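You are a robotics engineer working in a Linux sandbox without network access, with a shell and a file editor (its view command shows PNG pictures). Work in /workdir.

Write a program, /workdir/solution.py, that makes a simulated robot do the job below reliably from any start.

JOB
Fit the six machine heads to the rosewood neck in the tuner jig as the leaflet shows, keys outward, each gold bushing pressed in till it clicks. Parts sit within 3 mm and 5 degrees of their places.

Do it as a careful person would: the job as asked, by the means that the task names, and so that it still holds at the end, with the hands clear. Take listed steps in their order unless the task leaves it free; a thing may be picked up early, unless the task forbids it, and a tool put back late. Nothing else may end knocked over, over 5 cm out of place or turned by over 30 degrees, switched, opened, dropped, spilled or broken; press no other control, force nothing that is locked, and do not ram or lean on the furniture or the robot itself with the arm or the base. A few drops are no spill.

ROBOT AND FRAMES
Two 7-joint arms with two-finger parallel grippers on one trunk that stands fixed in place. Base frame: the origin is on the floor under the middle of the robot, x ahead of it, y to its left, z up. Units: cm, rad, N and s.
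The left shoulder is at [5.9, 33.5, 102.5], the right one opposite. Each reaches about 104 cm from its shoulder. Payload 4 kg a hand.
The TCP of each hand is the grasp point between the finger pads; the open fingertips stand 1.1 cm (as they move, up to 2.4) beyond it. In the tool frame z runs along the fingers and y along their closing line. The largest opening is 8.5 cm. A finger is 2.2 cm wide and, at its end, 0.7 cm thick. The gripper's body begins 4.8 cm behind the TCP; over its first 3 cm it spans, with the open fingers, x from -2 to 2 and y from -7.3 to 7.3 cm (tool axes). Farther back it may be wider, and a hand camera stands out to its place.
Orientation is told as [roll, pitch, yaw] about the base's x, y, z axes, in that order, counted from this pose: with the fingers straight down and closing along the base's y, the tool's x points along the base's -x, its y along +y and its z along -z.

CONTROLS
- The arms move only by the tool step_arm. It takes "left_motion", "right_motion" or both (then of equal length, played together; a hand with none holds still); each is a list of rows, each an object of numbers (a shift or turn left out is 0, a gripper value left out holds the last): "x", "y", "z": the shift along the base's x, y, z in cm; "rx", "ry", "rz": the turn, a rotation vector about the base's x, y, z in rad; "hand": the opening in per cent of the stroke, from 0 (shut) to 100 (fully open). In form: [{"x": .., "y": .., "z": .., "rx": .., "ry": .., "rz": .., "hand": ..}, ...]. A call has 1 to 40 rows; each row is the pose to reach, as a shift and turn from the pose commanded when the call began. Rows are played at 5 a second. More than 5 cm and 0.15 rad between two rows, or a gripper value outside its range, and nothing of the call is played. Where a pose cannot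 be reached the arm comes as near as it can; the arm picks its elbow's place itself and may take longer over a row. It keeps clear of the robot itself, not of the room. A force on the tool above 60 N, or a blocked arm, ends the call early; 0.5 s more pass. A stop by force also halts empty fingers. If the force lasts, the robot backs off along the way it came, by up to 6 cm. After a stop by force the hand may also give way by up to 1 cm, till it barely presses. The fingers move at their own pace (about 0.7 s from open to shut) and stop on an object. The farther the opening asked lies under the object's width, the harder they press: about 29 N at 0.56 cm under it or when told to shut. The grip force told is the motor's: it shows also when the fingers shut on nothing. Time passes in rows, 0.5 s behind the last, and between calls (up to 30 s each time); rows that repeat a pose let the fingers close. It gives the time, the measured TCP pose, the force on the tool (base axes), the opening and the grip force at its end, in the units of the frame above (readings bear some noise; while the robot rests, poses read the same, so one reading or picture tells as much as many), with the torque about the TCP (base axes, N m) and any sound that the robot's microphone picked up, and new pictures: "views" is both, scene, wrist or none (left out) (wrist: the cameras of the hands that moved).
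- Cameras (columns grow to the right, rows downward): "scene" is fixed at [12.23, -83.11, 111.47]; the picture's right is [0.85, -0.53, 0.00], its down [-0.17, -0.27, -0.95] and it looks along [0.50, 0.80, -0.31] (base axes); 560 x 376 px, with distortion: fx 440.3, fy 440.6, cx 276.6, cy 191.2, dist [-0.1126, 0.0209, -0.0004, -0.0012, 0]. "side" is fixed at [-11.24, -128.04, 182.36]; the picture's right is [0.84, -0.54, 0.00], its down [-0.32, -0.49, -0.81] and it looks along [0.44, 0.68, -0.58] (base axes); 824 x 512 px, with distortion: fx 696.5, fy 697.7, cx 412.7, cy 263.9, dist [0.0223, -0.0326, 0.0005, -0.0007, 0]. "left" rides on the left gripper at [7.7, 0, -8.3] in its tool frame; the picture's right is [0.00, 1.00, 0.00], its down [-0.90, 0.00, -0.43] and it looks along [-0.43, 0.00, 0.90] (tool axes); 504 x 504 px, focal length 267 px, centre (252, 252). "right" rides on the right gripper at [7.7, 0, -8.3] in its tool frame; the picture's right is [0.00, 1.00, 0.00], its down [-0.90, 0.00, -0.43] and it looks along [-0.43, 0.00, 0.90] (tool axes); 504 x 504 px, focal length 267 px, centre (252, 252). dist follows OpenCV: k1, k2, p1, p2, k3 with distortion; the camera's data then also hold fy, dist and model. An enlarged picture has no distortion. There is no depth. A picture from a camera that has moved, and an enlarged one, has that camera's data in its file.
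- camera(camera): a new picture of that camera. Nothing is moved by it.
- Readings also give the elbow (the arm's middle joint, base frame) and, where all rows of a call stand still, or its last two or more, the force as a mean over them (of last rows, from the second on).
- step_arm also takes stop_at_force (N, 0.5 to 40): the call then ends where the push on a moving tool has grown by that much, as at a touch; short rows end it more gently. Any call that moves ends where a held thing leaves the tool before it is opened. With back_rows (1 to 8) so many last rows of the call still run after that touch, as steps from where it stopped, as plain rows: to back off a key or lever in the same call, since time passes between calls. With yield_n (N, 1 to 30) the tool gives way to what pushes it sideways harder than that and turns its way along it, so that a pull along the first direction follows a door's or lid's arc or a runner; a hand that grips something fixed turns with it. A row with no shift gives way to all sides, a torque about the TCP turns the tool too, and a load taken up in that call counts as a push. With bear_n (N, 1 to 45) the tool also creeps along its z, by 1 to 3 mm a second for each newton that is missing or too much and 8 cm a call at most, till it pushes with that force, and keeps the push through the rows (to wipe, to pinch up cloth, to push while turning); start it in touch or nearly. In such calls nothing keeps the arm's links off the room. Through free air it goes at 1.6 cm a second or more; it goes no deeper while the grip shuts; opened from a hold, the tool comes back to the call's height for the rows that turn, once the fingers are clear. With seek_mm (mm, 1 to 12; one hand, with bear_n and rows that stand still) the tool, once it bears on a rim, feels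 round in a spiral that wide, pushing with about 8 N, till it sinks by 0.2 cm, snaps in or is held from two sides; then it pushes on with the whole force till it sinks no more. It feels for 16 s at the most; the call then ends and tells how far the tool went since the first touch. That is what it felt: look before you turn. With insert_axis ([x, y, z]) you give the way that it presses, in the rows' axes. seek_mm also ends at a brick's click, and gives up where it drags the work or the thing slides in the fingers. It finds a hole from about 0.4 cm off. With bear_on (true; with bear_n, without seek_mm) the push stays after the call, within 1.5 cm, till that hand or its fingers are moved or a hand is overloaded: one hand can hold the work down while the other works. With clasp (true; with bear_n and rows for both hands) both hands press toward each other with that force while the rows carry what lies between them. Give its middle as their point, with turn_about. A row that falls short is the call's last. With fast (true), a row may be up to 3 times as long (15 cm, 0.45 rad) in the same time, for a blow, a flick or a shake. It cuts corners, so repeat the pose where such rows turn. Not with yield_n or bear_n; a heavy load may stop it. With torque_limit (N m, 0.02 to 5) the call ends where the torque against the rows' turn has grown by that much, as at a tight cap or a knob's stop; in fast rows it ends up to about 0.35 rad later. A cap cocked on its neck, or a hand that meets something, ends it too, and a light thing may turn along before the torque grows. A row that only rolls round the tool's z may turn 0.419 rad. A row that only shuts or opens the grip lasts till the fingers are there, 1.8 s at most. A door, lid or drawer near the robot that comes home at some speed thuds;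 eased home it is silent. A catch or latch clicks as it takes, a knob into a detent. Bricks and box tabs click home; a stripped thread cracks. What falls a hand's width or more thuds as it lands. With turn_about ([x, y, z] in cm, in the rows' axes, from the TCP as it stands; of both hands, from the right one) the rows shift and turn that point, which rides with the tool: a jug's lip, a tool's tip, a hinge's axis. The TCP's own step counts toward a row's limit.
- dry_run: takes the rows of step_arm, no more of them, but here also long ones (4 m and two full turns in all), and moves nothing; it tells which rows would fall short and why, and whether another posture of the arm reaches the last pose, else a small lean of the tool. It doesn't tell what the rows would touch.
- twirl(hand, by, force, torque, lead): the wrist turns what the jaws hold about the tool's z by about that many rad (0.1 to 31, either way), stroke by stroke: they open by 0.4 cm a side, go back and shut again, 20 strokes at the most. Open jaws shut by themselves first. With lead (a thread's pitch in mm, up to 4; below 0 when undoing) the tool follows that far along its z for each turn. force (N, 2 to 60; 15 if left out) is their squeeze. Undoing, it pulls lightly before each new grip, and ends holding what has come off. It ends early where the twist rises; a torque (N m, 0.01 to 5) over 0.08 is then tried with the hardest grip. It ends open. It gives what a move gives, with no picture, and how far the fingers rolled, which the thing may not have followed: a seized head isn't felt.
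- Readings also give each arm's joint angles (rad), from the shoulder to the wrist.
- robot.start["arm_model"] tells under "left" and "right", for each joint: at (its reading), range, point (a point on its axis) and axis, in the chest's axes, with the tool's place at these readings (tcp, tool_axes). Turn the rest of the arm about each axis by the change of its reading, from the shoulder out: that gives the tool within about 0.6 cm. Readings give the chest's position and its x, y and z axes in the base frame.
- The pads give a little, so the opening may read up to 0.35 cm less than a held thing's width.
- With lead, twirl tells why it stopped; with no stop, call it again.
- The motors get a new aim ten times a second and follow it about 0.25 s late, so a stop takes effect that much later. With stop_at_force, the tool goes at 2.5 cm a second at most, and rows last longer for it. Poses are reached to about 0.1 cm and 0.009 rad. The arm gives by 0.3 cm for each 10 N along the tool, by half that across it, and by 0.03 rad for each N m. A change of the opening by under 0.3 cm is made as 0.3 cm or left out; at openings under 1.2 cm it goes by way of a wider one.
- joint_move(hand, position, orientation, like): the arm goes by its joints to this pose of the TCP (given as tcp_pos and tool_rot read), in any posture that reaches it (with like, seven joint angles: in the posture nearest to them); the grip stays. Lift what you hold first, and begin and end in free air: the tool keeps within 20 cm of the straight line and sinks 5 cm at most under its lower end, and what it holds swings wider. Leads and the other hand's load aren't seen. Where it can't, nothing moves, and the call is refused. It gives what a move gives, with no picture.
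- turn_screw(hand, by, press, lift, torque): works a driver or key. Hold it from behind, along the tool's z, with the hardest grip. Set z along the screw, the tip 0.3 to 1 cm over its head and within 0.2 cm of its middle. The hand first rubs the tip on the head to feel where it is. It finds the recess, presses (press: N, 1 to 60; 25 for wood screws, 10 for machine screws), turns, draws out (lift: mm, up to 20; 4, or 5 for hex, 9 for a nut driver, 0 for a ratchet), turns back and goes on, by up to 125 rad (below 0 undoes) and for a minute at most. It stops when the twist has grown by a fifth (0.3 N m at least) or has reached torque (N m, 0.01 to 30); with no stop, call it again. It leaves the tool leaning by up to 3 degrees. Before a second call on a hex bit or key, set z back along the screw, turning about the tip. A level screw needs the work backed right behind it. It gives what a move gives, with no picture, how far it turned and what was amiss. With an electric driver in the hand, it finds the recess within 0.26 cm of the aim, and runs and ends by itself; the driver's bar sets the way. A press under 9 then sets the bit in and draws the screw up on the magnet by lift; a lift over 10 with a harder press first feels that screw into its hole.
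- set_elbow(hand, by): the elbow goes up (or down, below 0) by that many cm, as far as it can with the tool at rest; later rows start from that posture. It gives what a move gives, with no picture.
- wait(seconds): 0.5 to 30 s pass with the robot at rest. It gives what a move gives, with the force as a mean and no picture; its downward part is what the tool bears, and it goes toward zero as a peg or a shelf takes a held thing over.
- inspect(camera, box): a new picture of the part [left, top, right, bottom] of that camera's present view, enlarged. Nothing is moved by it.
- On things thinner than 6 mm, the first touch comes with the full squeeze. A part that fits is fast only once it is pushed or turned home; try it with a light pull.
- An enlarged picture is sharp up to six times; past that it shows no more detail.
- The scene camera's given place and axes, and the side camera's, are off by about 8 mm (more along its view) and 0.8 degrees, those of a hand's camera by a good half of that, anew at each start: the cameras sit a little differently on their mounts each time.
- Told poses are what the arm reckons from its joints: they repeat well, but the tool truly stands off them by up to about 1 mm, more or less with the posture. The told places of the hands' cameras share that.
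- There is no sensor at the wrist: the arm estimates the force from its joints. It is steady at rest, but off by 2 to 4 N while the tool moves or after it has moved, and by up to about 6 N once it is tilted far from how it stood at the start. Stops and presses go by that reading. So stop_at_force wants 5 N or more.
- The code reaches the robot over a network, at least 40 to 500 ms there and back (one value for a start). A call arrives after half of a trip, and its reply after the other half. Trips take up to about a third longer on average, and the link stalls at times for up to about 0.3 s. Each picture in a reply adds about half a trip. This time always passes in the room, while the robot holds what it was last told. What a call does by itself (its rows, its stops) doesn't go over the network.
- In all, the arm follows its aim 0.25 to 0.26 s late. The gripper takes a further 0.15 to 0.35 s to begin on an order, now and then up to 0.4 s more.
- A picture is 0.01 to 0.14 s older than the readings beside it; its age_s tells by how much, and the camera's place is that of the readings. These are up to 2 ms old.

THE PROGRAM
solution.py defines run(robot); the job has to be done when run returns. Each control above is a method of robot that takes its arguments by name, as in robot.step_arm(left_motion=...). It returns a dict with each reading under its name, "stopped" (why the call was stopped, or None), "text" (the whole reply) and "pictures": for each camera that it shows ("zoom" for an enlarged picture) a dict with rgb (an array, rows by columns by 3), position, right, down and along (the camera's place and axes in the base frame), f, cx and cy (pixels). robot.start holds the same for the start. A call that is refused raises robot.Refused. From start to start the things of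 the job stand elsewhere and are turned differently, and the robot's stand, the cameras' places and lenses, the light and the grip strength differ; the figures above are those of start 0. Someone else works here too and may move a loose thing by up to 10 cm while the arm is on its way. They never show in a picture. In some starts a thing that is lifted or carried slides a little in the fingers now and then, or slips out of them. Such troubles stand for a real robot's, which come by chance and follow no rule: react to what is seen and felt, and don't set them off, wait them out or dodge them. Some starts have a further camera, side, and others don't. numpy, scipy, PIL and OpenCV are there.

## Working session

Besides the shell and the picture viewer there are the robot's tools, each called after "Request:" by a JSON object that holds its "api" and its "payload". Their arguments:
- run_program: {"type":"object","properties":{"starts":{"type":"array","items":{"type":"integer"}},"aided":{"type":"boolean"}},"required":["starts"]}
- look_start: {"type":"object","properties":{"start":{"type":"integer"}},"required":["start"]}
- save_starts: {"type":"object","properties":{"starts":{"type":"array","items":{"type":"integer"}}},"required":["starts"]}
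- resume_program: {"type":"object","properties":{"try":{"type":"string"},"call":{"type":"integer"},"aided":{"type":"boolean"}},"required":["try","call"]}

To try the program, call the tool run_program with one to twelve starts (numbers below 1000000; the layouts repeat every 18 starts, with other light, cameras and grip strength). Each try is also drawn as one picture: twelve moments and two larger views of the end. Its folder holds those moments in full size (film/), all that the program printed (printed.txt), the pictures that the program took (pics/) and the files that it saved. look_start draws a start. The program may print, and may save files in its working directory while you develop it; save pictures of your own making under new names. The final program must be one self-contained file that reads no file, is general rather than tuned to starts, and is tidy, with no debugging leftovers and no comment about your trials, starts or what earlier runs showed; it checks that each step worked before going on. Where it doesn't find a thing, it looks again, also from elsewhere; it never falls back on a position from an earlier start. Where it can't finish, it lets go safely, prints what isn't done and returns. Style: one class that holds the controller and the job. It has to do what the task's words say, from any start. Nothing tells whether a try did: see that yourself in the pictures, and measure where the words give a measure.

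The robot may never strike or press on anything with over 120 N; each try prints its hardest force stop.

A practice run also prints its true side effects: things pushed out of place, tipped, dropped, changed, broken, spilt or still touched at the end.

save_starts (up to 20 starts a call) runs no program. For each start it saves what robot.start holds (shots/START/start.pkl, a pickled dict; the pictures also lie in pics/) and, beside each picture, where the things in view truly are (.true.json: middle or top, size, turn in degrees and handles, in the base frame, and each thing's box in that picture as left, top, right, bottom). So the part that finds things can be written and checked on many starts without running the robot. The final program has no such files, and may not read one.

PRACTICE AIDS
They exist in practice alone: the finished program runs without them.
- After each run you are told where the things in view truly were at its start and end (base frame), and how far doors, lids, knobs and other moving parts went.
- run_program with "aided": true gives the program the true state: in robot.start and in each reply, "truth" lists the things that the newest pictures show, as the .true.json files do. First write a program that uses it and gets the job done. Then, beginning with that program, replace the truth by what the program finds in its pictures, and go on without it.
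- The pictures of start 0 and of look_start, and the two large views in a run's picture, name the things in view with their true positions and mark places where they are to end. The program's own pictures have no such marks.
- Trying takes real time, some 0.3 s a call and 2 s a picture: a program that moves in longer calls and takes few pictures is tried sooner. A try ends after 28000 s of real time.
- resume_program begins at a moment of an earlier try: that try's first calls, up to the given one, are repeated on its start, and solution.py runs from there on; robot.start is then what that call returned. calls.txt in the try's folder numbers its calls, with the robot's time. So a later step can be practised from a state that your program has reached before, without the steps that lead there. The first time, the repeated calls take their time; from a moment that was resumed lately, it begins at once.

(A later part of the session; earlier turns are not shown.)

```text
truly, at the end (base frame, cm): tuner jig middle [73.0, -21.5, 76.0], turned -90.0 degrees; rosewood neck middle [58.6, -22.8, 75.3], turned -90.0 degrees; machine head middle [57.5, 26.6, 76.9], turned -86.0 degrees; machine head middle [57.5, 20.6, 76.9], turned -86.0 degrees; machine head middle [50.0, 10.9, 75.0], turned 60.0 degrees; machine head middle [66.0, 26.4, 76.9], turned -93.0 degrees; machine head middle [72.5, 19.9, 76.9], turned -3.0 degrees; machine head middle [58.2, 14.4, 76.9], turned 97.0 degrees; gold bushing middle [68.7, 22.6, 75.6], turned -153.0 degrees; gold bushing middle [58.7, 9.7, 74.7], turned 0.0 degrees; gold bushing middle [76.3, 17.2, 75.6], turned -14.0 degrees; gold bushing middle [77.7, 28.7, 75.6], turned 19.0 degrees; gold bushing middle [83.0, 19.7, 75.6], turned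 164.0 degrees; gold bushing middle [81.0, 14.5, 75.6], turned 180.0 degrees; tuner board middle [68.5, 20.5, 74.9], turned -90.0 degrees; grey t-shirt middle [66.5, 45.6, 78.1], its own corners (two of the hem, then the upper outer ends) [[52.9, 50.0, 74.2], [66.5, 47.4, 74.1], [57.9, 37.9, 74.3], [59.5, 53.4, 74.1]], the middle of its top edge [80.4, 44.7, 74.9], 13% lying open
, 74.1]], 'lies_open': 0.13, 'neck': [80.4, 44.7, 74.9]}], 'pictures': {}}
{'stopped': None, 'text': 'every row is in reach', 'every row is in reach': '', 'truth': [{'name': 'tuner jig', 'centre': [73.0, -21.5, 76.0], 'size': [57.5, 16.0, 3.9], 'yaw': -90.0, 'tilt': 0, 'foot_top_z': [74.0, 77.9]}, {'name': 'rosewood neck', 'centre': [58.6, -22.8, 75.3], 'size': [54.1, 8.4, 2.6], 'yaw': -90.0, 'tilt': 0, 'foot_top_z': [74.0, 76.6]}, {'name': 'machine head', 'centre': [57.5, 26.6, 76.9], 'size': [2.0, 5.2, 4.1], 'yaw': -86.0, 'tilt': 0, 'foot_top_z': [74.9, 79.0]}, {'name': 'machine head', 'centre': [57.5, 20.6, 76.9], 'size': [2.0, 5.2, 4.1], 'yaw': -86.0, 'tilt': 0, 'foot_top_z': [74.9, 79.0]}, {'name': 'machine head', 'centre': [50.0, 10.9, 75.0], 'size': [2.0, 5.2, 4.1], 'yaw': 60.0, 'tilt': 90, 'foot_top_z': [74.0, 76.0]}, {'name': 'machine head', 'centre': [66.0, 26.4, 76.9], 'size': [2.0, 5.2, 4.1], 'yaw': -93.0, 'tilt': 0, 'foot_top_z': [74.9, 79.0]}, {'name': 'machine head', 'centre': [72.5, 19.9, 76.9], 'size': [2.0, 5.2, 4.1], 'yaw': -3.0, 'tilt': 0, 'foot_top_z': [74.9, 79.0]}, {'name': 'machine head', 'centre': [58.2, 14.4, 76.9], 'size': [2.0, 5.2, 4.1], 'yaw': 97.0, 'tilt': 0, 'foot_top_z': [74.9, 79.0]}, {'name': 'gold bushing', 'centre': [68.7, 22.6, 75.6], 'size': [1.6, 1.6, 1.4], 'yaw': -153.0, 'tilt': 0, 'foot_top_z': [74.9, 76.3]}, {'name': 'gold bushing', 'centre': [58.7, 9.7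, 74.7], 'size': [1.6, 1.6, 1.4], 'yaw': 0.0, 'tilt': 90, 'foot_top_z': [73.7, 75.8]}, {'name': 'gold bushing', 'centre': [76.3, 17.2, 75.6], 'size': [1.6, 1.6, 1.4], 'yaw': -14.0, 'tilt': 0, 'foot_top_z': [74.9, 76.3]}, {'name': 'gold bushing', 'centre': [77.7, 28.7, 75.6], 'size': [1.6, 1.6, 1.4], 'yaw': 19.0, 'tilt': 0, 'foot_top_z': [74.9, 76.3]}, {'name': 'gold bushing', 'centre': [83.0, 19.7, 75.6], 'size': [1.6, 1.6, 1.4], 'yaw': 164.0, 'tilt': 0, 'foot_top_z': [74.9, 76.3]}, {'name': 'gold bushing', 'centre': [81.0, 14.5, 75.6], 'size': [1.6, 1.6, 1.4], 'yaw': 180.0, 'tilt': 0, 'foot_top_z': [74.9, 76.3]}, {'name': 'tuner board', 'centre': [68.5, 20.5, 74.9], 'size': [19.0, 31.0, 1.8], 'yaw': -90.0, 'tilt': 0, 'foot_top_z': [74.0, 75.8]}, {'name': 'grey t-shirt', 'centre': [66.5, 45.6, 78.1], 'corners': [[65.1, 34.3, 76.9], [80.5, 45.4, 74.2], [67.0, 57.5, 74.7], [52.5, 49.8, 75.2]], 'top_z': 88.1, 'own_corners': [[52.9, 50.0, 74.2], [66.5, 47.4, 74.1], [57.9, 37.9, 74.3], [59.5, 53.4, 74.1]], 'lies_open': 0.13, 'neck': [80.4, 44.7, 74.9]}], 'pictures': {}}

start 7: the program ran to its end; ended at 72 s after 55 calls; force stops 0; side effects: none; picture: runs/011_start7/film.png
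truly, at the start (base frame, cm): tuner jig middle [73.0, -11.5, 76.0], turned -90.0 degrees; rosewood neck middle [55.8, -15.4, 75.3], turned -91.0 degrees; machine head middle [55.6, 39.5, 76.9], turned -79.0 degrees; machine head middle [57.1, 31.3, 76.9], turned -86.0 degrees; machine head middle [55.4, 23.3, 76.9], turned 127.0 degrees; machine head middle [65.7, 37.0, 76.9], turned -94.0 degrees; machine head middle [65.6, 32.4, 76.9], turned -96.0 degrees; machine head middle [69.7, 18.8, 75.4], turned -94.0 degrees; gold bushing middle [61.0, 18.8, 74.7], turned 142.0 degrees; gold bushing middle [73.0, 25.2, 75.6], turned 61.0 degrees; gold bushing middle [70.9, 28.8, 75.6], turned 145.0 degrees; gold bushing middle [80.7, 37.0, 75.6], turned 179.0 degrees; gold bushing middle [82.5, 30.4, 75.6], turned -129.0 degrees; gold bushing middle [79.6, 22.3, 75.6], turned 120.0 degrees; tuner board middle [68.2, 31.1, 74.9], turned -91.0 degrees; grey t-shirt middle [66.5, 55.6, 78.1], its own corners (two of the hem, then the upper outer ends) [[52.9, 60.0, 74.2], [66.5, 57.4, 74.1], [57.9, 47.9, 74.3], [59.5, 63.4, 74.1]], the middle of its top edge [80.5, 54.7, 74.9], 13% lying open
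truly, at the end (base frame, cm): tuner jig middle [73.0, -11.5, 76.0], turned -90.0 degrees; rosewood neck middle [55.8, -15.4, 75.3], turned -91.0 degrees; machine head middle [55.6, 39.5, 76.9], turned -79.0 degrees; machine head middle [57.1, 31.3, 76.9], turned -86.0 degrees; machine head middle [55.4, 23.3, 76.9], turned 127.0 degrees; machine head middle [65.7, 37.0, 76.9], turned -94.0 degrees; machine head middle [65.6, 32.4, 76.9], turned -96.0 degrees; machine head middle [69.7, 18.8, 75.4], turned -94.0 degrees; gold bushing middle [61.0, 18.8, 74.7], turned 142.0 degrees; gold bushing middle [73.0, 25.2, 75.6], turned 61.0 degrees; gold bushing middle [70.9, 28.8, 75.6], turned 145.0 degrees; gold bushing middle [80.7, 37.0, 75.6], turned 179.0 degrees; gold bushing middle [82.5, 30.4, 75.6], turned -129.0 degrees; gold bushing middle [79.6, 22.3, 75.6], turned 120.0 degrees; tuner board middle [68.2, 31.1, 74.9], turned -91.0 degrees; grey t-shirt middle [66.5, 55.6, 78.1], its own corners (two of the hem, then the upper outer ends) [[52.9, 60.0, 74.2], [66.5, 57.4, 74.1], [57.9, 47.9, 74.3], [59.5, 63.4, 74.1]], the middle of its top edge [80.5, 54.7, 74.9], 13% lying open
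1]], 'lies_open': 0.13, 'neck': [80.5, 54.7, 74.9]}], 'pictures': {}}
{'stopped': None, 'text': 'every row is in reach', 'every row is in reach': '', 'truth': [{'name': 'tuner jig', 'centre': [73.0, -11.5, 76.0], 'size': [57.5, 16.0, 3.9], 'yaw': -90.0, 'tilt': 0, 'foot_top_z': [74.0, 77.9]}, {'name': 'rosewood neck', 'centre': [55.8, -15.4, 75.3], 'size': [54.1, 8.4, 2.6], 'yaw': -91.0, 'tilt': 0, 'foot_top_z': [74.0, 76.6]}, {'name': 'machine head', 'centre': [55.6, 39.5, 76.9], 'size': [2.0, 5.2, 4.1], 'yaw': -79.0, 'tilt': 0, 'foot_top_z': [74.9, 79.0]}, {'name': 'machine head', 'centre': [57.1, 31.3, 76.9], 'size': [2.0, 5.2, 4.1], 'yaw': -86.0, 'tilt': 0, 'foot_top_z': [74.9, 79.0]}, {'name': 'machine head', 'centre': [55.4, 23.3, 76.9], 'size': [2.0, 5.2, 4.1], 'yaw': 127.0, 'tilt': 0, 'foot_top_z': [74.9, 79.0]}, {'name': 'machine head', 'centre': [65.7, 37.0, 76.9], 'size': [2.0, 5.2, 4.1], 'yaw': -94.0, 'tilt': 0, 'foot_top_z': [74.9, 79.0]}, {'name': 'machine head', 'centre': [65.6, 32.4, 76.9], 'size': [2.0, 5.2, 4.1], 'yaw': -96.0, 'tilt': 0, 'foot_top_z': [74.9, 79.0]}, {'name': 'machine head', 'centre': [69.7, 18.8, 75.4], 'size': [2.0, 5.2, 4.1], 'yaw': -94.0, 'tilt': 78, 'foot_top_z': [74.0, 76.8]}, {'name': 'gold bushing', 'centre': [61.0, 18.8, 74.7], 'size': [1.6, 1.6, 1.4], 'yaw': 142.0, 'tilt': 0, 'foot_top_z': [74.0, 75.4]}, {'name': 'gold bushing', 'centre': [73.0, 25.2, 75.6], 'size': [1.6, 1.6, 1.4], 'yaw': 61.0, 'tilt': 0, 'foot_top_z': [74.9, 76.3]}, {'name': 'gold bushing', 'centre': [70.9, 28.8, 75.6], 'size': [1.6, 1.6, 1.4], 'yaw': 145.0, 'tilt': 0, 'foot_top_z': [74.9, 76.3]}, {'name': 'gold bushing', 'centre': [80.7, 37.0, 75.6], 'size': [1.6, 1.6, 1.4], 'yaw': 179.0, 'tilt': 0, 'foot_top_z': [74.9, 76.3]}, {'name': 'gold bushing', 'centre':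 [82.5, 30.4, 75.6], 'size': [1.6, 1.6, 1.4], 'yaw': -129.0, 'tilt': 0, 'foot_top_z': [74.9, 76.3]}, {'name': 'gold bushing', 'centre': [79.6, 22.3, 75.6], 'size': [1.6, 1.6, 1.4], 'yaw': 120.0, 'tilt': 0, 'foot_top_z': [74.9, 76.3]}, {'name': 'tuner board', 'centre': [68.2, 31.1, 74.9], 'size': [19.0, 31.0, 1.8], 'yaw': -91.0, 'tilt': 0, 'foot_top_z': [74.0, 75.8]}, {'name': 'grey t-shirt', 'centre': [66.5, 55.6, 78.1], 'corners': [[65.1, 44.3, 76.9], [80.5, 55.4, 74.2], [67.0, 67.5, 74.7], [52.6, 59.8, 75.2]], 'top_z': 88.1, 'own_corners': [[52.9, 60.0, 74.2], [66.5, 57.4, 74.1], [57.9, 47.9, 74.3], [59.5, 63.4, 74.1]], 'lies_open': 0.13, 'neck': [80.5, 54.7, 74.9]}], 'pictures': {}}

start 9: the program ran to its end; ended at 69 s after 55 calls; force stops 0; side effects: none; picture: runs/011_start9/film.png
truly, at the start (base frame, cm): tuner jig middle [73.0, -21.5, 76.0], turned -90.0 degrees; rosewood neck middle [56.0, -21.8, 75.3], turned -86.0 degrees; machine head middle [56.7, 27.8, 76.9], turned -84.0 degrees; machine head middle [56.8, 21.8, 76.9], turned -84.0 degrees; machine head middle [56.3, 16.8, 76.9], turned -123.0 degrees; machine head middle [67.6, 28.0, 76.9], turned -37.0 degrees; machine head middle [63.5, 17.3, 76.9], turned 75.0 degrees; machine head middle [76.8, 21.4, 76.9], turned 19.0 degrees; gold bushing middle [70.6, 10.6, 74.7], turned -67.0 degrees; gold bushing middle [64.1, 9.5, 74.7], turned 158.0 degrees; gold bushing middle [71.9, 20.3, 75.6], turned 145.0 degrees; gold bushing middle [81.3, 25.5, 75.6], turned 76.0 degrees; gold bushing middle [62.5, 29.4, 75.6], turned -140.0 degrees; gold bushing middle [80.5, 16.2, 75.6], turned -179.0 degrees; tuner board middle [67.8, 21.9, 74.9], turned -89.0 degrees; grey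 t-shirt middle [66.5, 45.6, 78.1], its own corners (two of the hem, then the upper outer ends) [[52.9, 50.0, 74.2], [66.5, 47.4, 74.1], [57.9, 37.9, 74.3], [59.5, 53.4, 74.1]], the middle of its top edge [80.4, 44.7, 74.9], 13% lying open
truly, at the end (base frame, cm): tuner jig middle [73.0, -21.5, 76.0], turned -90.0 degrees; rosewood neck middle [56.0, -21.8, 75.3], turned -86.0 degrees; machine head middle [56.7, 27.8, 76.9], turned -84.0 degrees; machine head middle [56.8, 21.8, 76.9], turned -84.0 degrees; machine head middle [56.3, 16.8, 76.9], turned -123.0 degrees; machine head middle [67.6, 28.0, 76.9], turned -37.0 degrees; machine head middle [63.5, 17.3, 76.9], turned 75.0 degrees; machine head middle [76.8, 21.4, 76.9], turned 19.0 degrees; gold bushing middle [70.6, 10.6, 74.7], turned -67.0 degrees; gold bushing middle [64.1, 9.5, 74.7], turned 158.0 degrees; gold bushing middle [71.9, 20.3, 75.6], turned 145.0 degrees; gold bushing middle [81.3, 25.5, 75.6], turned 76.0 degrees; gold bushing middle [62.5, 29.4, 75.6], turned -140.0 degrees; gold bushing middle [80.5, 16.2, 75.6], turned -179.0 degrees; tuner board middle [67.8, 21.9, 74.9], turned -89.0 degrees; grey t-shirt middle [66.5, 45.6, 78.1], its own corners (two of the hem, then the upper outer ends) [[52.9, 50.0, 74.2], [66.5, 47.4, 74.1], [57.9, 37.9, 74.3], [59.5, 53.4, 74.1]], the middle of its top edge [80.4, 44.7, 74.9], 13% lying open
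1]], 'lies_open': 0.13, 'neck': [80.4, 44.7, 74.9]}], 'pictures': {}}
{'stopped': None, 'text': 'every row is in reach', 'every row is in reach': '', 'truth': [{'name': 'tuner jig', 'centre': [73.0, -21.5, 76.0], 'size': [57.5, 16.0, 3.9], 'yaw': -90.0, 'tilt': 0, 'foot_top_z': [74.0, 77.9]}, {'name': 'rosewood neck', 'centre': [56.0, -21.8, 75.3], 'size': [54.1, 8.4, 2.6], 'yaw': -86.0, 'tilt': 0, 'foot_top_z': [74.0, 76.6]}, {'name': 'machine head', 'centre': [56.7, 27.8, 76.9], 'size': [2.0, 5.2, 4.1], 'yaw': -84.0, 'tilt': 0, 'foot_top_z': [74.9, 79.0]}, {'name': 'machine head', 'centre': [56.8, 21.8, 76.9], 'size': [2.0, 5.2, 4.1], 'yaw': -84.0, 'tilt': 0, 'foot_top_z': [74.9, 79.0]}, {'name': 'machine head', 'centre': [56.3, 16.8, 76.9], 'size': [2.0, 5.2, 4.1], 'yaw': -123.0, 'tilt': 0, 'foot_top_z': [74.9, 79.0]}, {'name': 'machine head', 'centre': [67.6, 28.0, 76.9], 'size': [2.0, 5.2, 4.1], 'yaw': -37.0, 'tilt': 0, 'foot_top_z': [74.9, 79.0]}, {'name': 'machine head', 'centre': [63.5, 17.3, 76.9], 'size': [2.0, 5.2, 4.1], 'yaw': 75.0, 'tilt': 0, 'foot_top_z': [74.9, 79.0]}, {'name': 'machine head', 'centre': [76.8, 21.4, 76.9], 'size': [2.0, 5.2, 4.1], 'yaw': 19.0, 'tilt': 0, 'foot_top_z': [74.9, 79.0]}, {'name': 'gold bushing', 'centre': [70.6, 10.6, 74.7], 'size': [1.6, 1.6, 1.4], 'yaw': -67.0, 'tilt': 0, 'foot_top_z': [74.0, 75.4]}, {'name': 'gold bushing', 'centre': [64.1, 9.5, 74.7], 'size': [1.6, 1.6, 1.4], 'yaw': 158.0, 'tilt': 180, 'foot_top_z': [74.0, 75.4]}, {'name': 'gold bushing', 'centre': [71.9, 20.3, 75.6], 'size': [1.6, 1.6, 1.4], 'yaw': 145.0, 'tilt': 0, 'foot_top_z': [74.9, 76.3]}, {'name': 'gold bushing', 'centre': [81.3, 25.5, 75.6], 'size': [1.6, 1.6, 1.4], 'yaw': 76.0, 'tilt': 0, 'foot_top_z': [74.9, 76.3]}, {'name': 'gold bushing', 'centre':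 [62.5, 29.4, 75.6], 'size': [1.6, 1.6, 1.4], 'yaw': -140.0, 'tilt': 0, 'foot_top_z': [74.9, 76.3]}, {'name': 'gold bushing', 'centre': [80.5, 16.2, 75.6], 'size': [1.6, 1.6, 1.4], 'yaw': -179.0, 'tilt': 0, 'foot_top_z': [74.9, 76.3]}, {'name': 'tuner board', 'centre': [67.8, 21.9, 74.9], 'size': [19.0, 31.0, 1.8], 'yaw': -89.0, 'tilt': 0, 'foot_top_z': [74.0, 75.8]}, {'name': 'grey t-shirt', 'centre': [66.5, 45.6, 78.1], 'corners': [[65.1, 34.3, 76.9], [80.5, 45.4, 74.2], [67.0, 57.5, 74.7], [52.5, 49.8, 75.2]], 'top_z': 88.1, 'own_corners': [[52.9, 50.0, 74.2], [66.5, 47.4, 74.1], [57.9, 37.9, 74.3], [59.5, 53.4, 74.1]], 'lies_open': 0.13, 'neck': [80.4, 44.7, 74.9]}], 'pictures': {}}

start 15: the program ran to its end; ended at 68 s after 55 calls; force stops 0; side effects: none; picture: runs/011_start15/film.png
truly, at the start (base frame, cm): tuner jig middle [73.0, -21.5, 76.0], turned -90.0 degrees; rosewood neck middle [58.0, -25.4, 75.3], turned -91.0 degrees; machine head middle [57.0, 29.6, 76.9], turned 29.0 degrees; machine head middle [54.8, 21.3, 76.9], turned 165.0 degrees; machine head middle [57.5, 14.5, 76.9], turned -90.0 degrees; machine head middle [66.0, 26.4, 76.9], turned -93.0 degrees; machine head middle [72.3, 17.5, 76.9], turned -44.0 degrees; machine head middle [56.9, 9.3, 76.3], turned 24.0 degrees; gold bushing middle [65.6, 14.0, 75.6], turned -22.0 degrees; gold bushing middle [71.8, 22.8, 75.6], turned 71.0 degrees; gold bushing middle [73.2, 12.6, 75.6], turned 168.0 degrees; gold bushing middle [81.0, 26.5, 75.6], turned 180.0 degrees; gold bushing middle [79.7, 19.4, 75.6], turned -139.0 degrees; gold bushing middle [81.0, 14.5, 75.6], turned 180.0 degrees; grey t-shirt middle [66.5, 45.6, 78.1], its own corners (two of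 the hem, then the upper outer ends) [[52.9, 50.0, 74.2], [66.5, 47.4, 74.1], [57.9, 37.9, 74.3], [59.5, 53.4, 74.1]], the middle of its top edge [80.4, 44.7, 74.9], 13% lying open; tuner board middle [68.5, 20.5, 74.9], turned -90.0 degrees
truly, at the end (base frame, cm): tuner jig middle [73.0, -21.5, 76.0], turned -90.0 degrees; rosewood neck middle [58.0, -25.4, 75.3], turned -91.0 degrees; machine head middle [57.0, 29.6, 76.9], turned 29.0 degrees; machine head middle [54.8, 21.3, 76.9], turned 165.0 degrees; machine head middle [57.5, 14.5, 76.9], turned -90.0 degrees; machine head middle [66.0, 26.4, 76.9], turned -93.0 degrees; machine head middle [72.3, 17.5, 76.9], turned -44.0 degrees; machine head middle [56.9, 9.3, 76.3], turned 24.0 degrees; gold bushing middle [65.6, 14.0, 75.6], turned -22.0 degrees; gold bushing middle [71.8, 22.8, 75.6], turned 71.0 degrees; gold bushing middle [73.2, 12.6, 75.6], turned 168.0 degrees; gold bushing middle [81.0, 26.5, 75.6], turned 180.0 degrees; gold bushing middle [79.7, 19.4, 75.6], turned -139.0 degrees; gold bushing middle [81.0, 14.5, 75.6], turned 180.0 degrees; tuner board middle [68.5, 20.5, 74.9], turned -90.0 degrees; grey t-shirt middle [66.5, 45.6, 78.1], its own corners (two of the hem, then the upper outer ends) [[52.9, 50.0, 74.2], [66.5, 47.4, 74.1], [57.9, 37.9, 74.3], [59.5, 53.4, 74.1]], the middle of its top edge [80.4, 44.7, 74.9], 13% lying open
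 74.1]], 'lies_open': 0.13, 'neck': [80.4, 44.7, 74.9]}], 'pictures': {}}
{'stopped': None, 'text': 'every row is in reach', 'every row is in reach': '', 'truth': [{'name': 'tuner jig', 'centre': [73.0, -21.5, 76.0], 'size': [57.5, 16.0, 3.9], 'yaw': -90.0, 'tilt': 0, 'foot_top_z': [74.0, 77.9]}, {'name': 'rosewood neck', 'centre': [58.0, -25.4, 75.3], 'size': [54.1, 8.4, 2.6], 'yaw': -91.0, 'tilt': 0, 'foot_top_z': [74.0, 76.6]}, {'name': 'machine head', 'centre': [57.0, 29.6, 76.9], 'size': [2.0, 5.2, 4.1], 'yaw': 29.0, 'tilt': 0, 'foot_top_z': [74.9, 79.0]}, {'name': 'machine head', 'centre': [54.8, 21.3, 76.9], 'size': [2.0, 5.2, 4.1], 'yaw': 165.0, 'tilt': 0, 'foot_top_z': [74.9, 79.0]}, {'name': 'machine head', 'centre': [57.5, 14.5, 76.9], 'size': [2.0, 5.2, 4.1], 'yaw': -90.0, 'tilt': 0, 'foot_top_z': [74.9, 79.0]}, {'name': 'machine head', 'centre': [66.0, 26.4, 76.9], 'size': [2.0, 5.2, 4.1], 'yaw': -93.0, 'tilt': 0, 'foot_top_z': [74.9, 79.0]}, {'name': 'machine head', 'centre': [72.3, 17.5, 76.9], 'size': [2.0, 5.2, 4.1], 'yaw': -44.0, 'tilt': 0, 'foot_top_z': [74.9, 79.0]}, {'name': 'machine head', 'centre': [56.9, 9.3, 76.3], 'size': [2.0, 5.2, 4.1], 'yaw': 24.0, 'tilt': 6, 'foot_top_z': [74.0, 78.6]}, {'name': 'gold bushing', 'centre': [65.6, 14.0, 75.6], 'size': [1.6, 1.6, 1.4], 'yaw': -22.0, 'tilt': 0, 'foot_top_z': [74.9, 76.3]}, {'name': 'gold bushing', 'centre': [71.8, 22.8, 75.6], 'size': [1.6, 1.6, 1.4], 'yaw': 71.0, 'tilt': 0, 'foot_top_z': [74.9, 76.3]}, {'name': 'gold bushing', 'centre': [73.2, 12.6, 75.6], 'size': [1.6, 1.6, 1.4], 'yaw': 168.0, 'tilt': 0, 'foot_top_z': [74.9, 76.3]}, {'name': 'gold bushing', 'centre': [81.0, 26.5, 75.6], 'size': [1.6, 1.6, 1.4], 'yaw': 180.0, 'tilt': 0, 'foot_top_z': [74.9, 76.3]}, {'name': 'gold bushing', 'centre':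 [79.7, 19.4, 75.6], 'size': [1.6, 1.6, 1.4], 'yaw': -139.0, 'tilt': 0, 'foot_top_z': [74.9, 76.3]}, {'name': 'gold bushing', 'centre': [81.0, 14.5, 75.6], 'size': [1.6, 1.6, 1.4], 'yaw': 180.0, 'tilt': 0, 'foot_top_z': [74.9, 76.3]}, {'name': 'tuner board', 'centre': [68.5, 20.5, 74.9], 'size': [19.0, 31.0, 1.8], 'yaw': -90.0, 'tilt': 0, 'foot_top_z': [74.0, 75.8]}, {'name': 'grey t-shirt', 'centre': [66.5, 45.6, 78.1], 'corners': [[65.1, 34.3, 76.9], [80.5, 45.4, 74.2], [67.0, 57.5, 74.7], [52.5, 49.8, 75.2]], 'top_z': 88.1, 'own_corners': [[52.9, 50.0, 74.2], [66.5, 47.4, 74.1], [57.9, 37.9, 74.3], [59.5, 53.4, 74.1]], 'lies_open': 0.13, 'neck': [80.4, 44.7, 74.9]}], 'pictures': {}}

start 16: the program ran to its end; ended at 33 s after 55 calls; force stops 0; side effects: none; picture: runs/011_start16/film.png
truly, at the start (base frame, cm): tuner jig middle [73.0, -11.5, 76.0], turned -90.0 degrees; rosewood neck middle [51.9, -14.9, 75.3], turned -92.0 degrees; machine head middle [57.5, 36.6, 76.9], turned -86.0 degrees; machine head middle [57.5, 30.6, 76.9], turned -86.0 degrees; machine head middle [57.5, 24.5, 76.9], turned -90.0 degrees; machine head middle [64.1, 30.4, 76.9], turned 40.0 degrees; machine head middle [71.4, 22.3, 76.9], turned 177.0 degrees; machine head middle [58.1, 20.1, 76.3], turned -64.0 degrees; gold bushing middle [74.5, 34.1, 75.6], turned -46.0 degrees; gold bushing middle [65.6, 36.3, 75.6], turned 62.0 degrees; gold bushing middle [64.7, 20.2, 74.7], turned 115.0 degrees; gold bushing middle [81.6, 38.1, 75.6], turned 98.0 degrees; gold bushing middle [81.0, 30.5, 75.6], turned 180.0 degrees; gold bushing middle [82.5, 24.5, 75.6], turned -100.0 degrees; grey t-shirt middle [66.5, 55.6, 78.1], its own corners (two of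 the hem, then the upper outer ends) [[52.9, 60.0, 74.2], [66.5, 57.4, 74.1], [57.9, 47.9, 74.3], [59.5, 63.4, 74.1]], the middle of its top edge [80.5, 54.7, 74.9], 13% lying open; tuner board middle [68.5, 30.5, 74.9], turned -90.0 degrees
truly, at the end (base frame, cm): tuner jig middle [73.0, -11.5, 76.0], turned -90.0 degrees; rosewood neck middle [51.9, -14.9, 75.3], turned -92.0 degrees; machine head middle [57.5, 36.6, 76.9], turned -86.0 degrees; machine head middle [57.5, 30.6, 76.9], turned -86.0 degrees; machine head middle [57.5, 24.5, 76.9], turned -90.0 degrees; machine head middle [64.1, 30.4, 76.9], turned 40.0 degrees; machine head middle [71.4, 22.3, 76.9], turned 177.0 degrees; machine head middle [58.1, 20.1, 76.3], turned -64.0 degrees; gold bushing middle [74.5, 34.1, 75.6], turned -46.0 degrees; gold bushing middle [65.6, 36.3, 75.6], turned 62.0 degrees; gold bushing middle [64.7, 20.2, 74.7], turned 115.0 degrees; gold bushing middle [81.6, 38.1, 75.6], turned 98.0 degrees; gold bushing middle [81.0, 30.5, 75.6], turned 180.0 degrees; gold bushing middle [82.5, 24.5, 75.6], turned -100.0 degrees; tuner board middle [68.5, 30.5, 74.9], turned -90.0 degrees; grey t-shirt middle [66.5, 55.6, 78.1], its own corners (two of the hem, then the upper outer ends) [[52.9, 60.0, 74.2], [66.5, 57.4, 74.1], [57.9, 47.9, 74.3], [59.5, 63.4, 74.1]], the middle of its top edge [80.5, 54.7, 74.9], 13% lying open
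ll short': 'row 1 (row 1: joint 6, 7 at its end (1 is at the shoulder); short by 2.1 cm and 0.0 rad; another posture of the arm reaches the last pose)', 'truth': [{'name': 'tuner jig', 'centre': [73.0, -11.5, 76.0], 'size': [57.5, 16.0, 3.9], 'yaw': -90.0, 'tilt': 0, 'foot_top_z': [74.0, 77.9]}, {'name': 'rosewood neck', 'centre': [51.9, -14.9, 75.3], 'size': [54.1, 8.4, 2.6], 'yaw': -92.0, 'tilt': 0, 'foot_top_z': [74.0, 76.6]}, {'name': 'machine head', 'centre': [57.5, 36.6, 76.9], 'size': [2.0, 5.2, 4.1], 'yaw': -86.0, 'tilt': 0, 'foot_top_z': [74.9, 79.0]}, {'name': 'machine head', 'centre': [57.5, 30.6, 76.9], 'size': [2.0, 5.2, 4.1], 'yaw': -86.0, 'tilt': 0, 'foot_top_z': [74.9, 79.0]}, {'name': 'machine head', 'centre': [57.5, 24.5, 76.9], 'size': [2.0, 5.2, 4.1], 'yaw': -90.0, 'tilt': 0, 'foot_top_z': [74.9, 79.0]}, {'name': 'machine head', 'centre': [64.1, 30.4, 76.9], 'size': [2.0, 5.2, 4.1], 'yaw': 40.0, 'tilt': 0, 'foot_top_z': [74.9, 79.0]}, {'name': 'machine head', 'centre': [71.4, 22.3, 76.9], 'size': [2.0, 5.2, 4.1], 'yaw': 177.0, 'tilt': 0, 'foot_top_z': [74.9, 79.0]}, {'name': 'machine head', 'centre': [58.1, 20.1, 76.3], 'size': [2.0, 5.2, 4.1], 'yaw': -64.0, 'tilt': 7, 'foot_top_z': [74.0, 78.7]}, {'name': 'gold bushing', 'centre': [74.5, 34.1, 75.6], 'size': [1.6, 1.6, 1.4], 'yaw': -46.0, 'tilt': 0, 'foot_top_z': [74.9, 76.3]}, {'name': 'gold bushing', 'centre': [65.6, 36.3, 75.6], 'size': [1.6, 1.6, 1.4], 'yaw': 62.0, 'tilt': 0, 'foot_top_z': [74.9, 76.3]}, {'name': 'gold bushing', 'centre': [64.7, 20.2, 74.7], 'size': [1.6, 1.6, 1.4], 'yaw': 115.0, 'tilt': 0, 'foot_top_z': [74.0, 75.4]}, {'name': 'gold bushing', 'centre': [81.6, 38.1, 75.6], 'size': [1.6, 1.6, 1.4], 'yaw': 98.0, 'tilt': 0, 'foot_top_z': [74.9, 76.3]}, {'name': 'gold bushing', 'centre':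 [81.0, 30.5, 75.6], 'size': [1.6, 1.6, 1.4], 'yaw': 180.0, 'tilt': 0, 'foot_top_z': [74.9, 76.3]}, {'name': 'gold bushing', 'centre': [82.5, 24.5, 75.6], 'size': [1.6, 1.6, 1.4], 'yaw': -100.0, 'tilt': 0, 'foot_top_z': [74.9, 76.3]}, {'name': 'tuner board', 'centre': [68.5, 30.5, 74.9], 'size': [19.0, 31.0, 1.8], 'yaw': -90.0, 'tilt': 0, 'foot_top_z': [74.0, 75.8]}, {'name': 'grey t-shirt', 'centre': [66.5, 55.6, 78.1], 'corners': [[65.1, 44.3, 76.9], [80.5, 55.4, 74.2], [67.0, 67.5, 74.7], [52.6, 59.8, 75.2]], 'top_z': 88.1, 'own_corners': [[52.9, 60.0, 74.2], [66.5, 57.4, 74.1], [57.9, 47.9, 74.3], [59.5, 63.4, 74.1]], 'lies_open': 0.13, 'neck': [80.5, 54.7, 74.9]}], 'pictures': {}}

start 8: the program ran to its end; ended at 68 s after 55 calls; force stops 0; side effects: none; picture: runs/011_start8/film.png
truly, at the start (base frame, cm): tuner jig middle [73.0, -16.5, 76.0], turned -90.0 degrees; rosewood neck middle [55.5, -17.2, 75.3], turned -93.0 degrees; machine head middle [57.5, 31.6, 76.9], turned -86.0 degrees; machine head middle [52.8, 23.4, 76.9], turned 99.0 degrees; machine head middle [57.5, 19.5, 76.9], turned -90.0 degrees; machine head middle [66.0, 31.4, 76.9], turned -93.0 degrees; machine head middle [66.0, 25.3, 76.9], turned -96.0 degrees; machine head middle [68.0, 18.1, 76.9], turned -42.0 degrees; gold bushing middle [74.9, 16.1, 75.6], turned 159.0 degrees; gold bushing middle [73.3, 27.4, 75.6], turned -17.0 degrees; gold bushing middle [58.2, 27.9, 75.6], turned 164.0 degrees; gold bushing middle [81.0, 31.5, 75.6], turned -180.0 degrees; gold bushing middle [74.7, 33.3, 75.6], turned -168.0 degrees; gold bushing middle [81.5, 21.7, 75.6], turned 174.0 degrees; tuner board middle [68.5, 25.5, 74.9], turned -90.0 degrees; grey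 t-shirt middle [66.5, 50.6, 78.1], its own corners (two of the hem, then the upper outer ends) [[52.9, 55.0, 74.2], [66.5, 52.4, 74.1], [57.9, 42.9, 74.3], [59.5, 58.5, 74.1]], the middle of its top edge [80.4, 49.7, 74.9], 13% lying open
truly, at the end (base frame, cm): tuner jig middle [73.0, -16.5, 76.0], turned -90.0 degrees; rosewood neck middle [55.5, -17.2, 75.3], turned -93.0 degrees; machine head middle [57.5, 31.6, 76.9], turned -86.0 degrees; machine head middle [52.8, 23.4, 76.9], turned 99.0 degrees; machine head middle [57.5, 19.5, 76.9], turned -90.0 degrees; machine head middle [66.0, 31.4, 76.9], turned -93.0 degrees; machine head middle [66.0, 25.3, 76.9], turned -96.0 degrees; machine head middle [68.0, 18.1, 76.9], turned -42.0 degrees; gold bushing middle [74.9, 16.1, 75.6], turned 159.0 degrees; gold bushing middle [73.3, 27.4, 75.6], turned -17.0 degrees; gold bushing middle [58.2, 27.9, 75.6], turned 164.0 degrees; gold bushing middle [81.0, 31.5, 75.6], turned -180.0 degrees; gold bushing middle [74.7, 33.3, 75.6], turned -168.0 degrees; gold bushing middle [81.5, 21.7, 75.6], turned 174.0 degrees; tuner board middle [68.5, 25.5, 74.9], turned -90.0 degrees; grey t-shirt middle [66.5, 50.6, 78.1], its own corners (two of the hem, then the upper outer ends) [[52.9, 55.0, 74.2], [66.5, 52.4, 74.1], [57.9, 42.9, 74.3], [59.5, 58.5, 74.1]], the middle of its top edge [80.4, 49.7, 74.9], 13% lying open
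1]], 'lies_open': 0.13, 'neck': [80.4, 49.7, 74.9]}], 'pictures': {}}
{'stopped': None, 'text': 'every row is in reach', 'every row is in reach': '', 'truth': [{'name': 'tuner jig', 'centre': [73.0, -16.5, 76.0], 'size': [57.5, 16.0, 3.9], 'yaw': -90.0, 'tilt': 0, 'foot_top_z': [74.0, 77.9]}, {'name': 'rosewood neck', 'centre': [55.5, -17.2, 75.3], 'size': [54.1, 8.4, 2.6], 'yaw': -93.0, 'tilt': 0, 'foot_top_z': [74.0, 76.6]}, {'name': 'machine head', 'centre': [57.5, 31.6, 76.9], 'size': [2.0, 5.2, 4.1], 'yaw': -86.0, 'tilt': 0, 'foot_top_z': [74.9, 79.0]}, {'name': 'machine head', 'centre': [52.8, 23.4, 76.9], 'size': [2.0, 5.2, 4.1], 'yaw': 99.0, 'tilt': 0, 'foot_top_z': [74.9, 79.0]}, {'name': 'machine head', 'centre': [57.5, 19.5, 76.9], 'size': [2.0, 5.2, 4.1], 'yaw': -90.0, 'tilt': 0, 'foot_top_z': [74.9, 79.0]}, {'name': 'machine head', 'centre': [66.0, 31.4, 76.9], 'size': [2.0, 5.2, 4.1], 'yaw': -93.0, 'tilt': 0, 'foot_top_z': [74.9, 79.0]}, {'name': 'machine head', 'centre': [66.0, 25.3, 76.9], 'size': [2.0, 5.2, 4.1], 'yaw': -96.0, 'tilt': 0, 'foot_top_z': [74.9, 79.0]}, {'name': 'machine head', 'centre': [68.0, 18.1, 76.9], 'size': [2.0, 5.2, 4.1], 'yaw': -42.0, 'tilt': 0, 'foot_top_z': [74.9, 79.0]}, {'name': 'gold bushing', 'centre': [74.9, 16.1, 75.6], 'size': [1.6, 1.6, 1.4], 'yaw': 159.0, 'tilt': 0, 'foot_top_z': [74.9, 76.3]}, {'name': 'gold bushing', 'centre': [73.3, 27.4, 75.6], 'size': [1.6, 1.6, 1.4], 'yaw': -17.0, 'tilt': 0, 'foot_top_z': [74.9, 76.3]}, {'name': 'gold bushing', 'centre': [58.2, 27.9, 75.6], 'size': [1.6, 1.6, 1.4], 'yaw': 164.0, 'tilt': 0, 'foot_top_z': [74.9, 76.3]}, {'name': 'gold bushing', 'centre': [81.0, 31.5, 75.6], 'size': [1.6, 1.6, 1.4], 'yaw': -180.0, 'tilt': 0, 'foot_top_z': [74.9, 76.3]}, {'name': 'gold bushing', 'centre':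 [74.7, 33.3, 75.6], 'size': [1.6, 1.6, 1.4], 'yaw': -168.0, 'tilt': 0, 'foot_top_z': [74.9, 76.3]}, {'name': 'gold bushing', 'centre': [81.5, 21.7, 75.6], 'size': [1.6, 1.6, 1.4], 'yaw': 174.0, 'tilt': 0, 'foot_top_z': [74.9, 76.3]}, {'name': 'tuner board', 'centre': [68.5, 25.5, 74.9], 'size': [19.0, 31.0, 1.8], 'yaw': -90.0, 'tilt': 0, 'foot_top_z': [74.0, 75.8]}, {'name': 'grey t-shirt', 'centre': [66.5, 50.6, 78.1], 'corners': [[65.0, 39.3, 76.9], [80.5, 50.5, 74.2], [67.0, 62.5, 74.7], [52.5, 54.8, 75.2]], 'top_z': 88.1, 'own_corners': [[52.9, 55.0, 74.2], [66.5, 52.4, 74.1], [57.9, 42.9, 74.3], [59.5, 58.5, 74.1]], 'lies_open': 0.13, 'neck': [80.4, 49.7, 74.9]}], 'pictures': {}}
```

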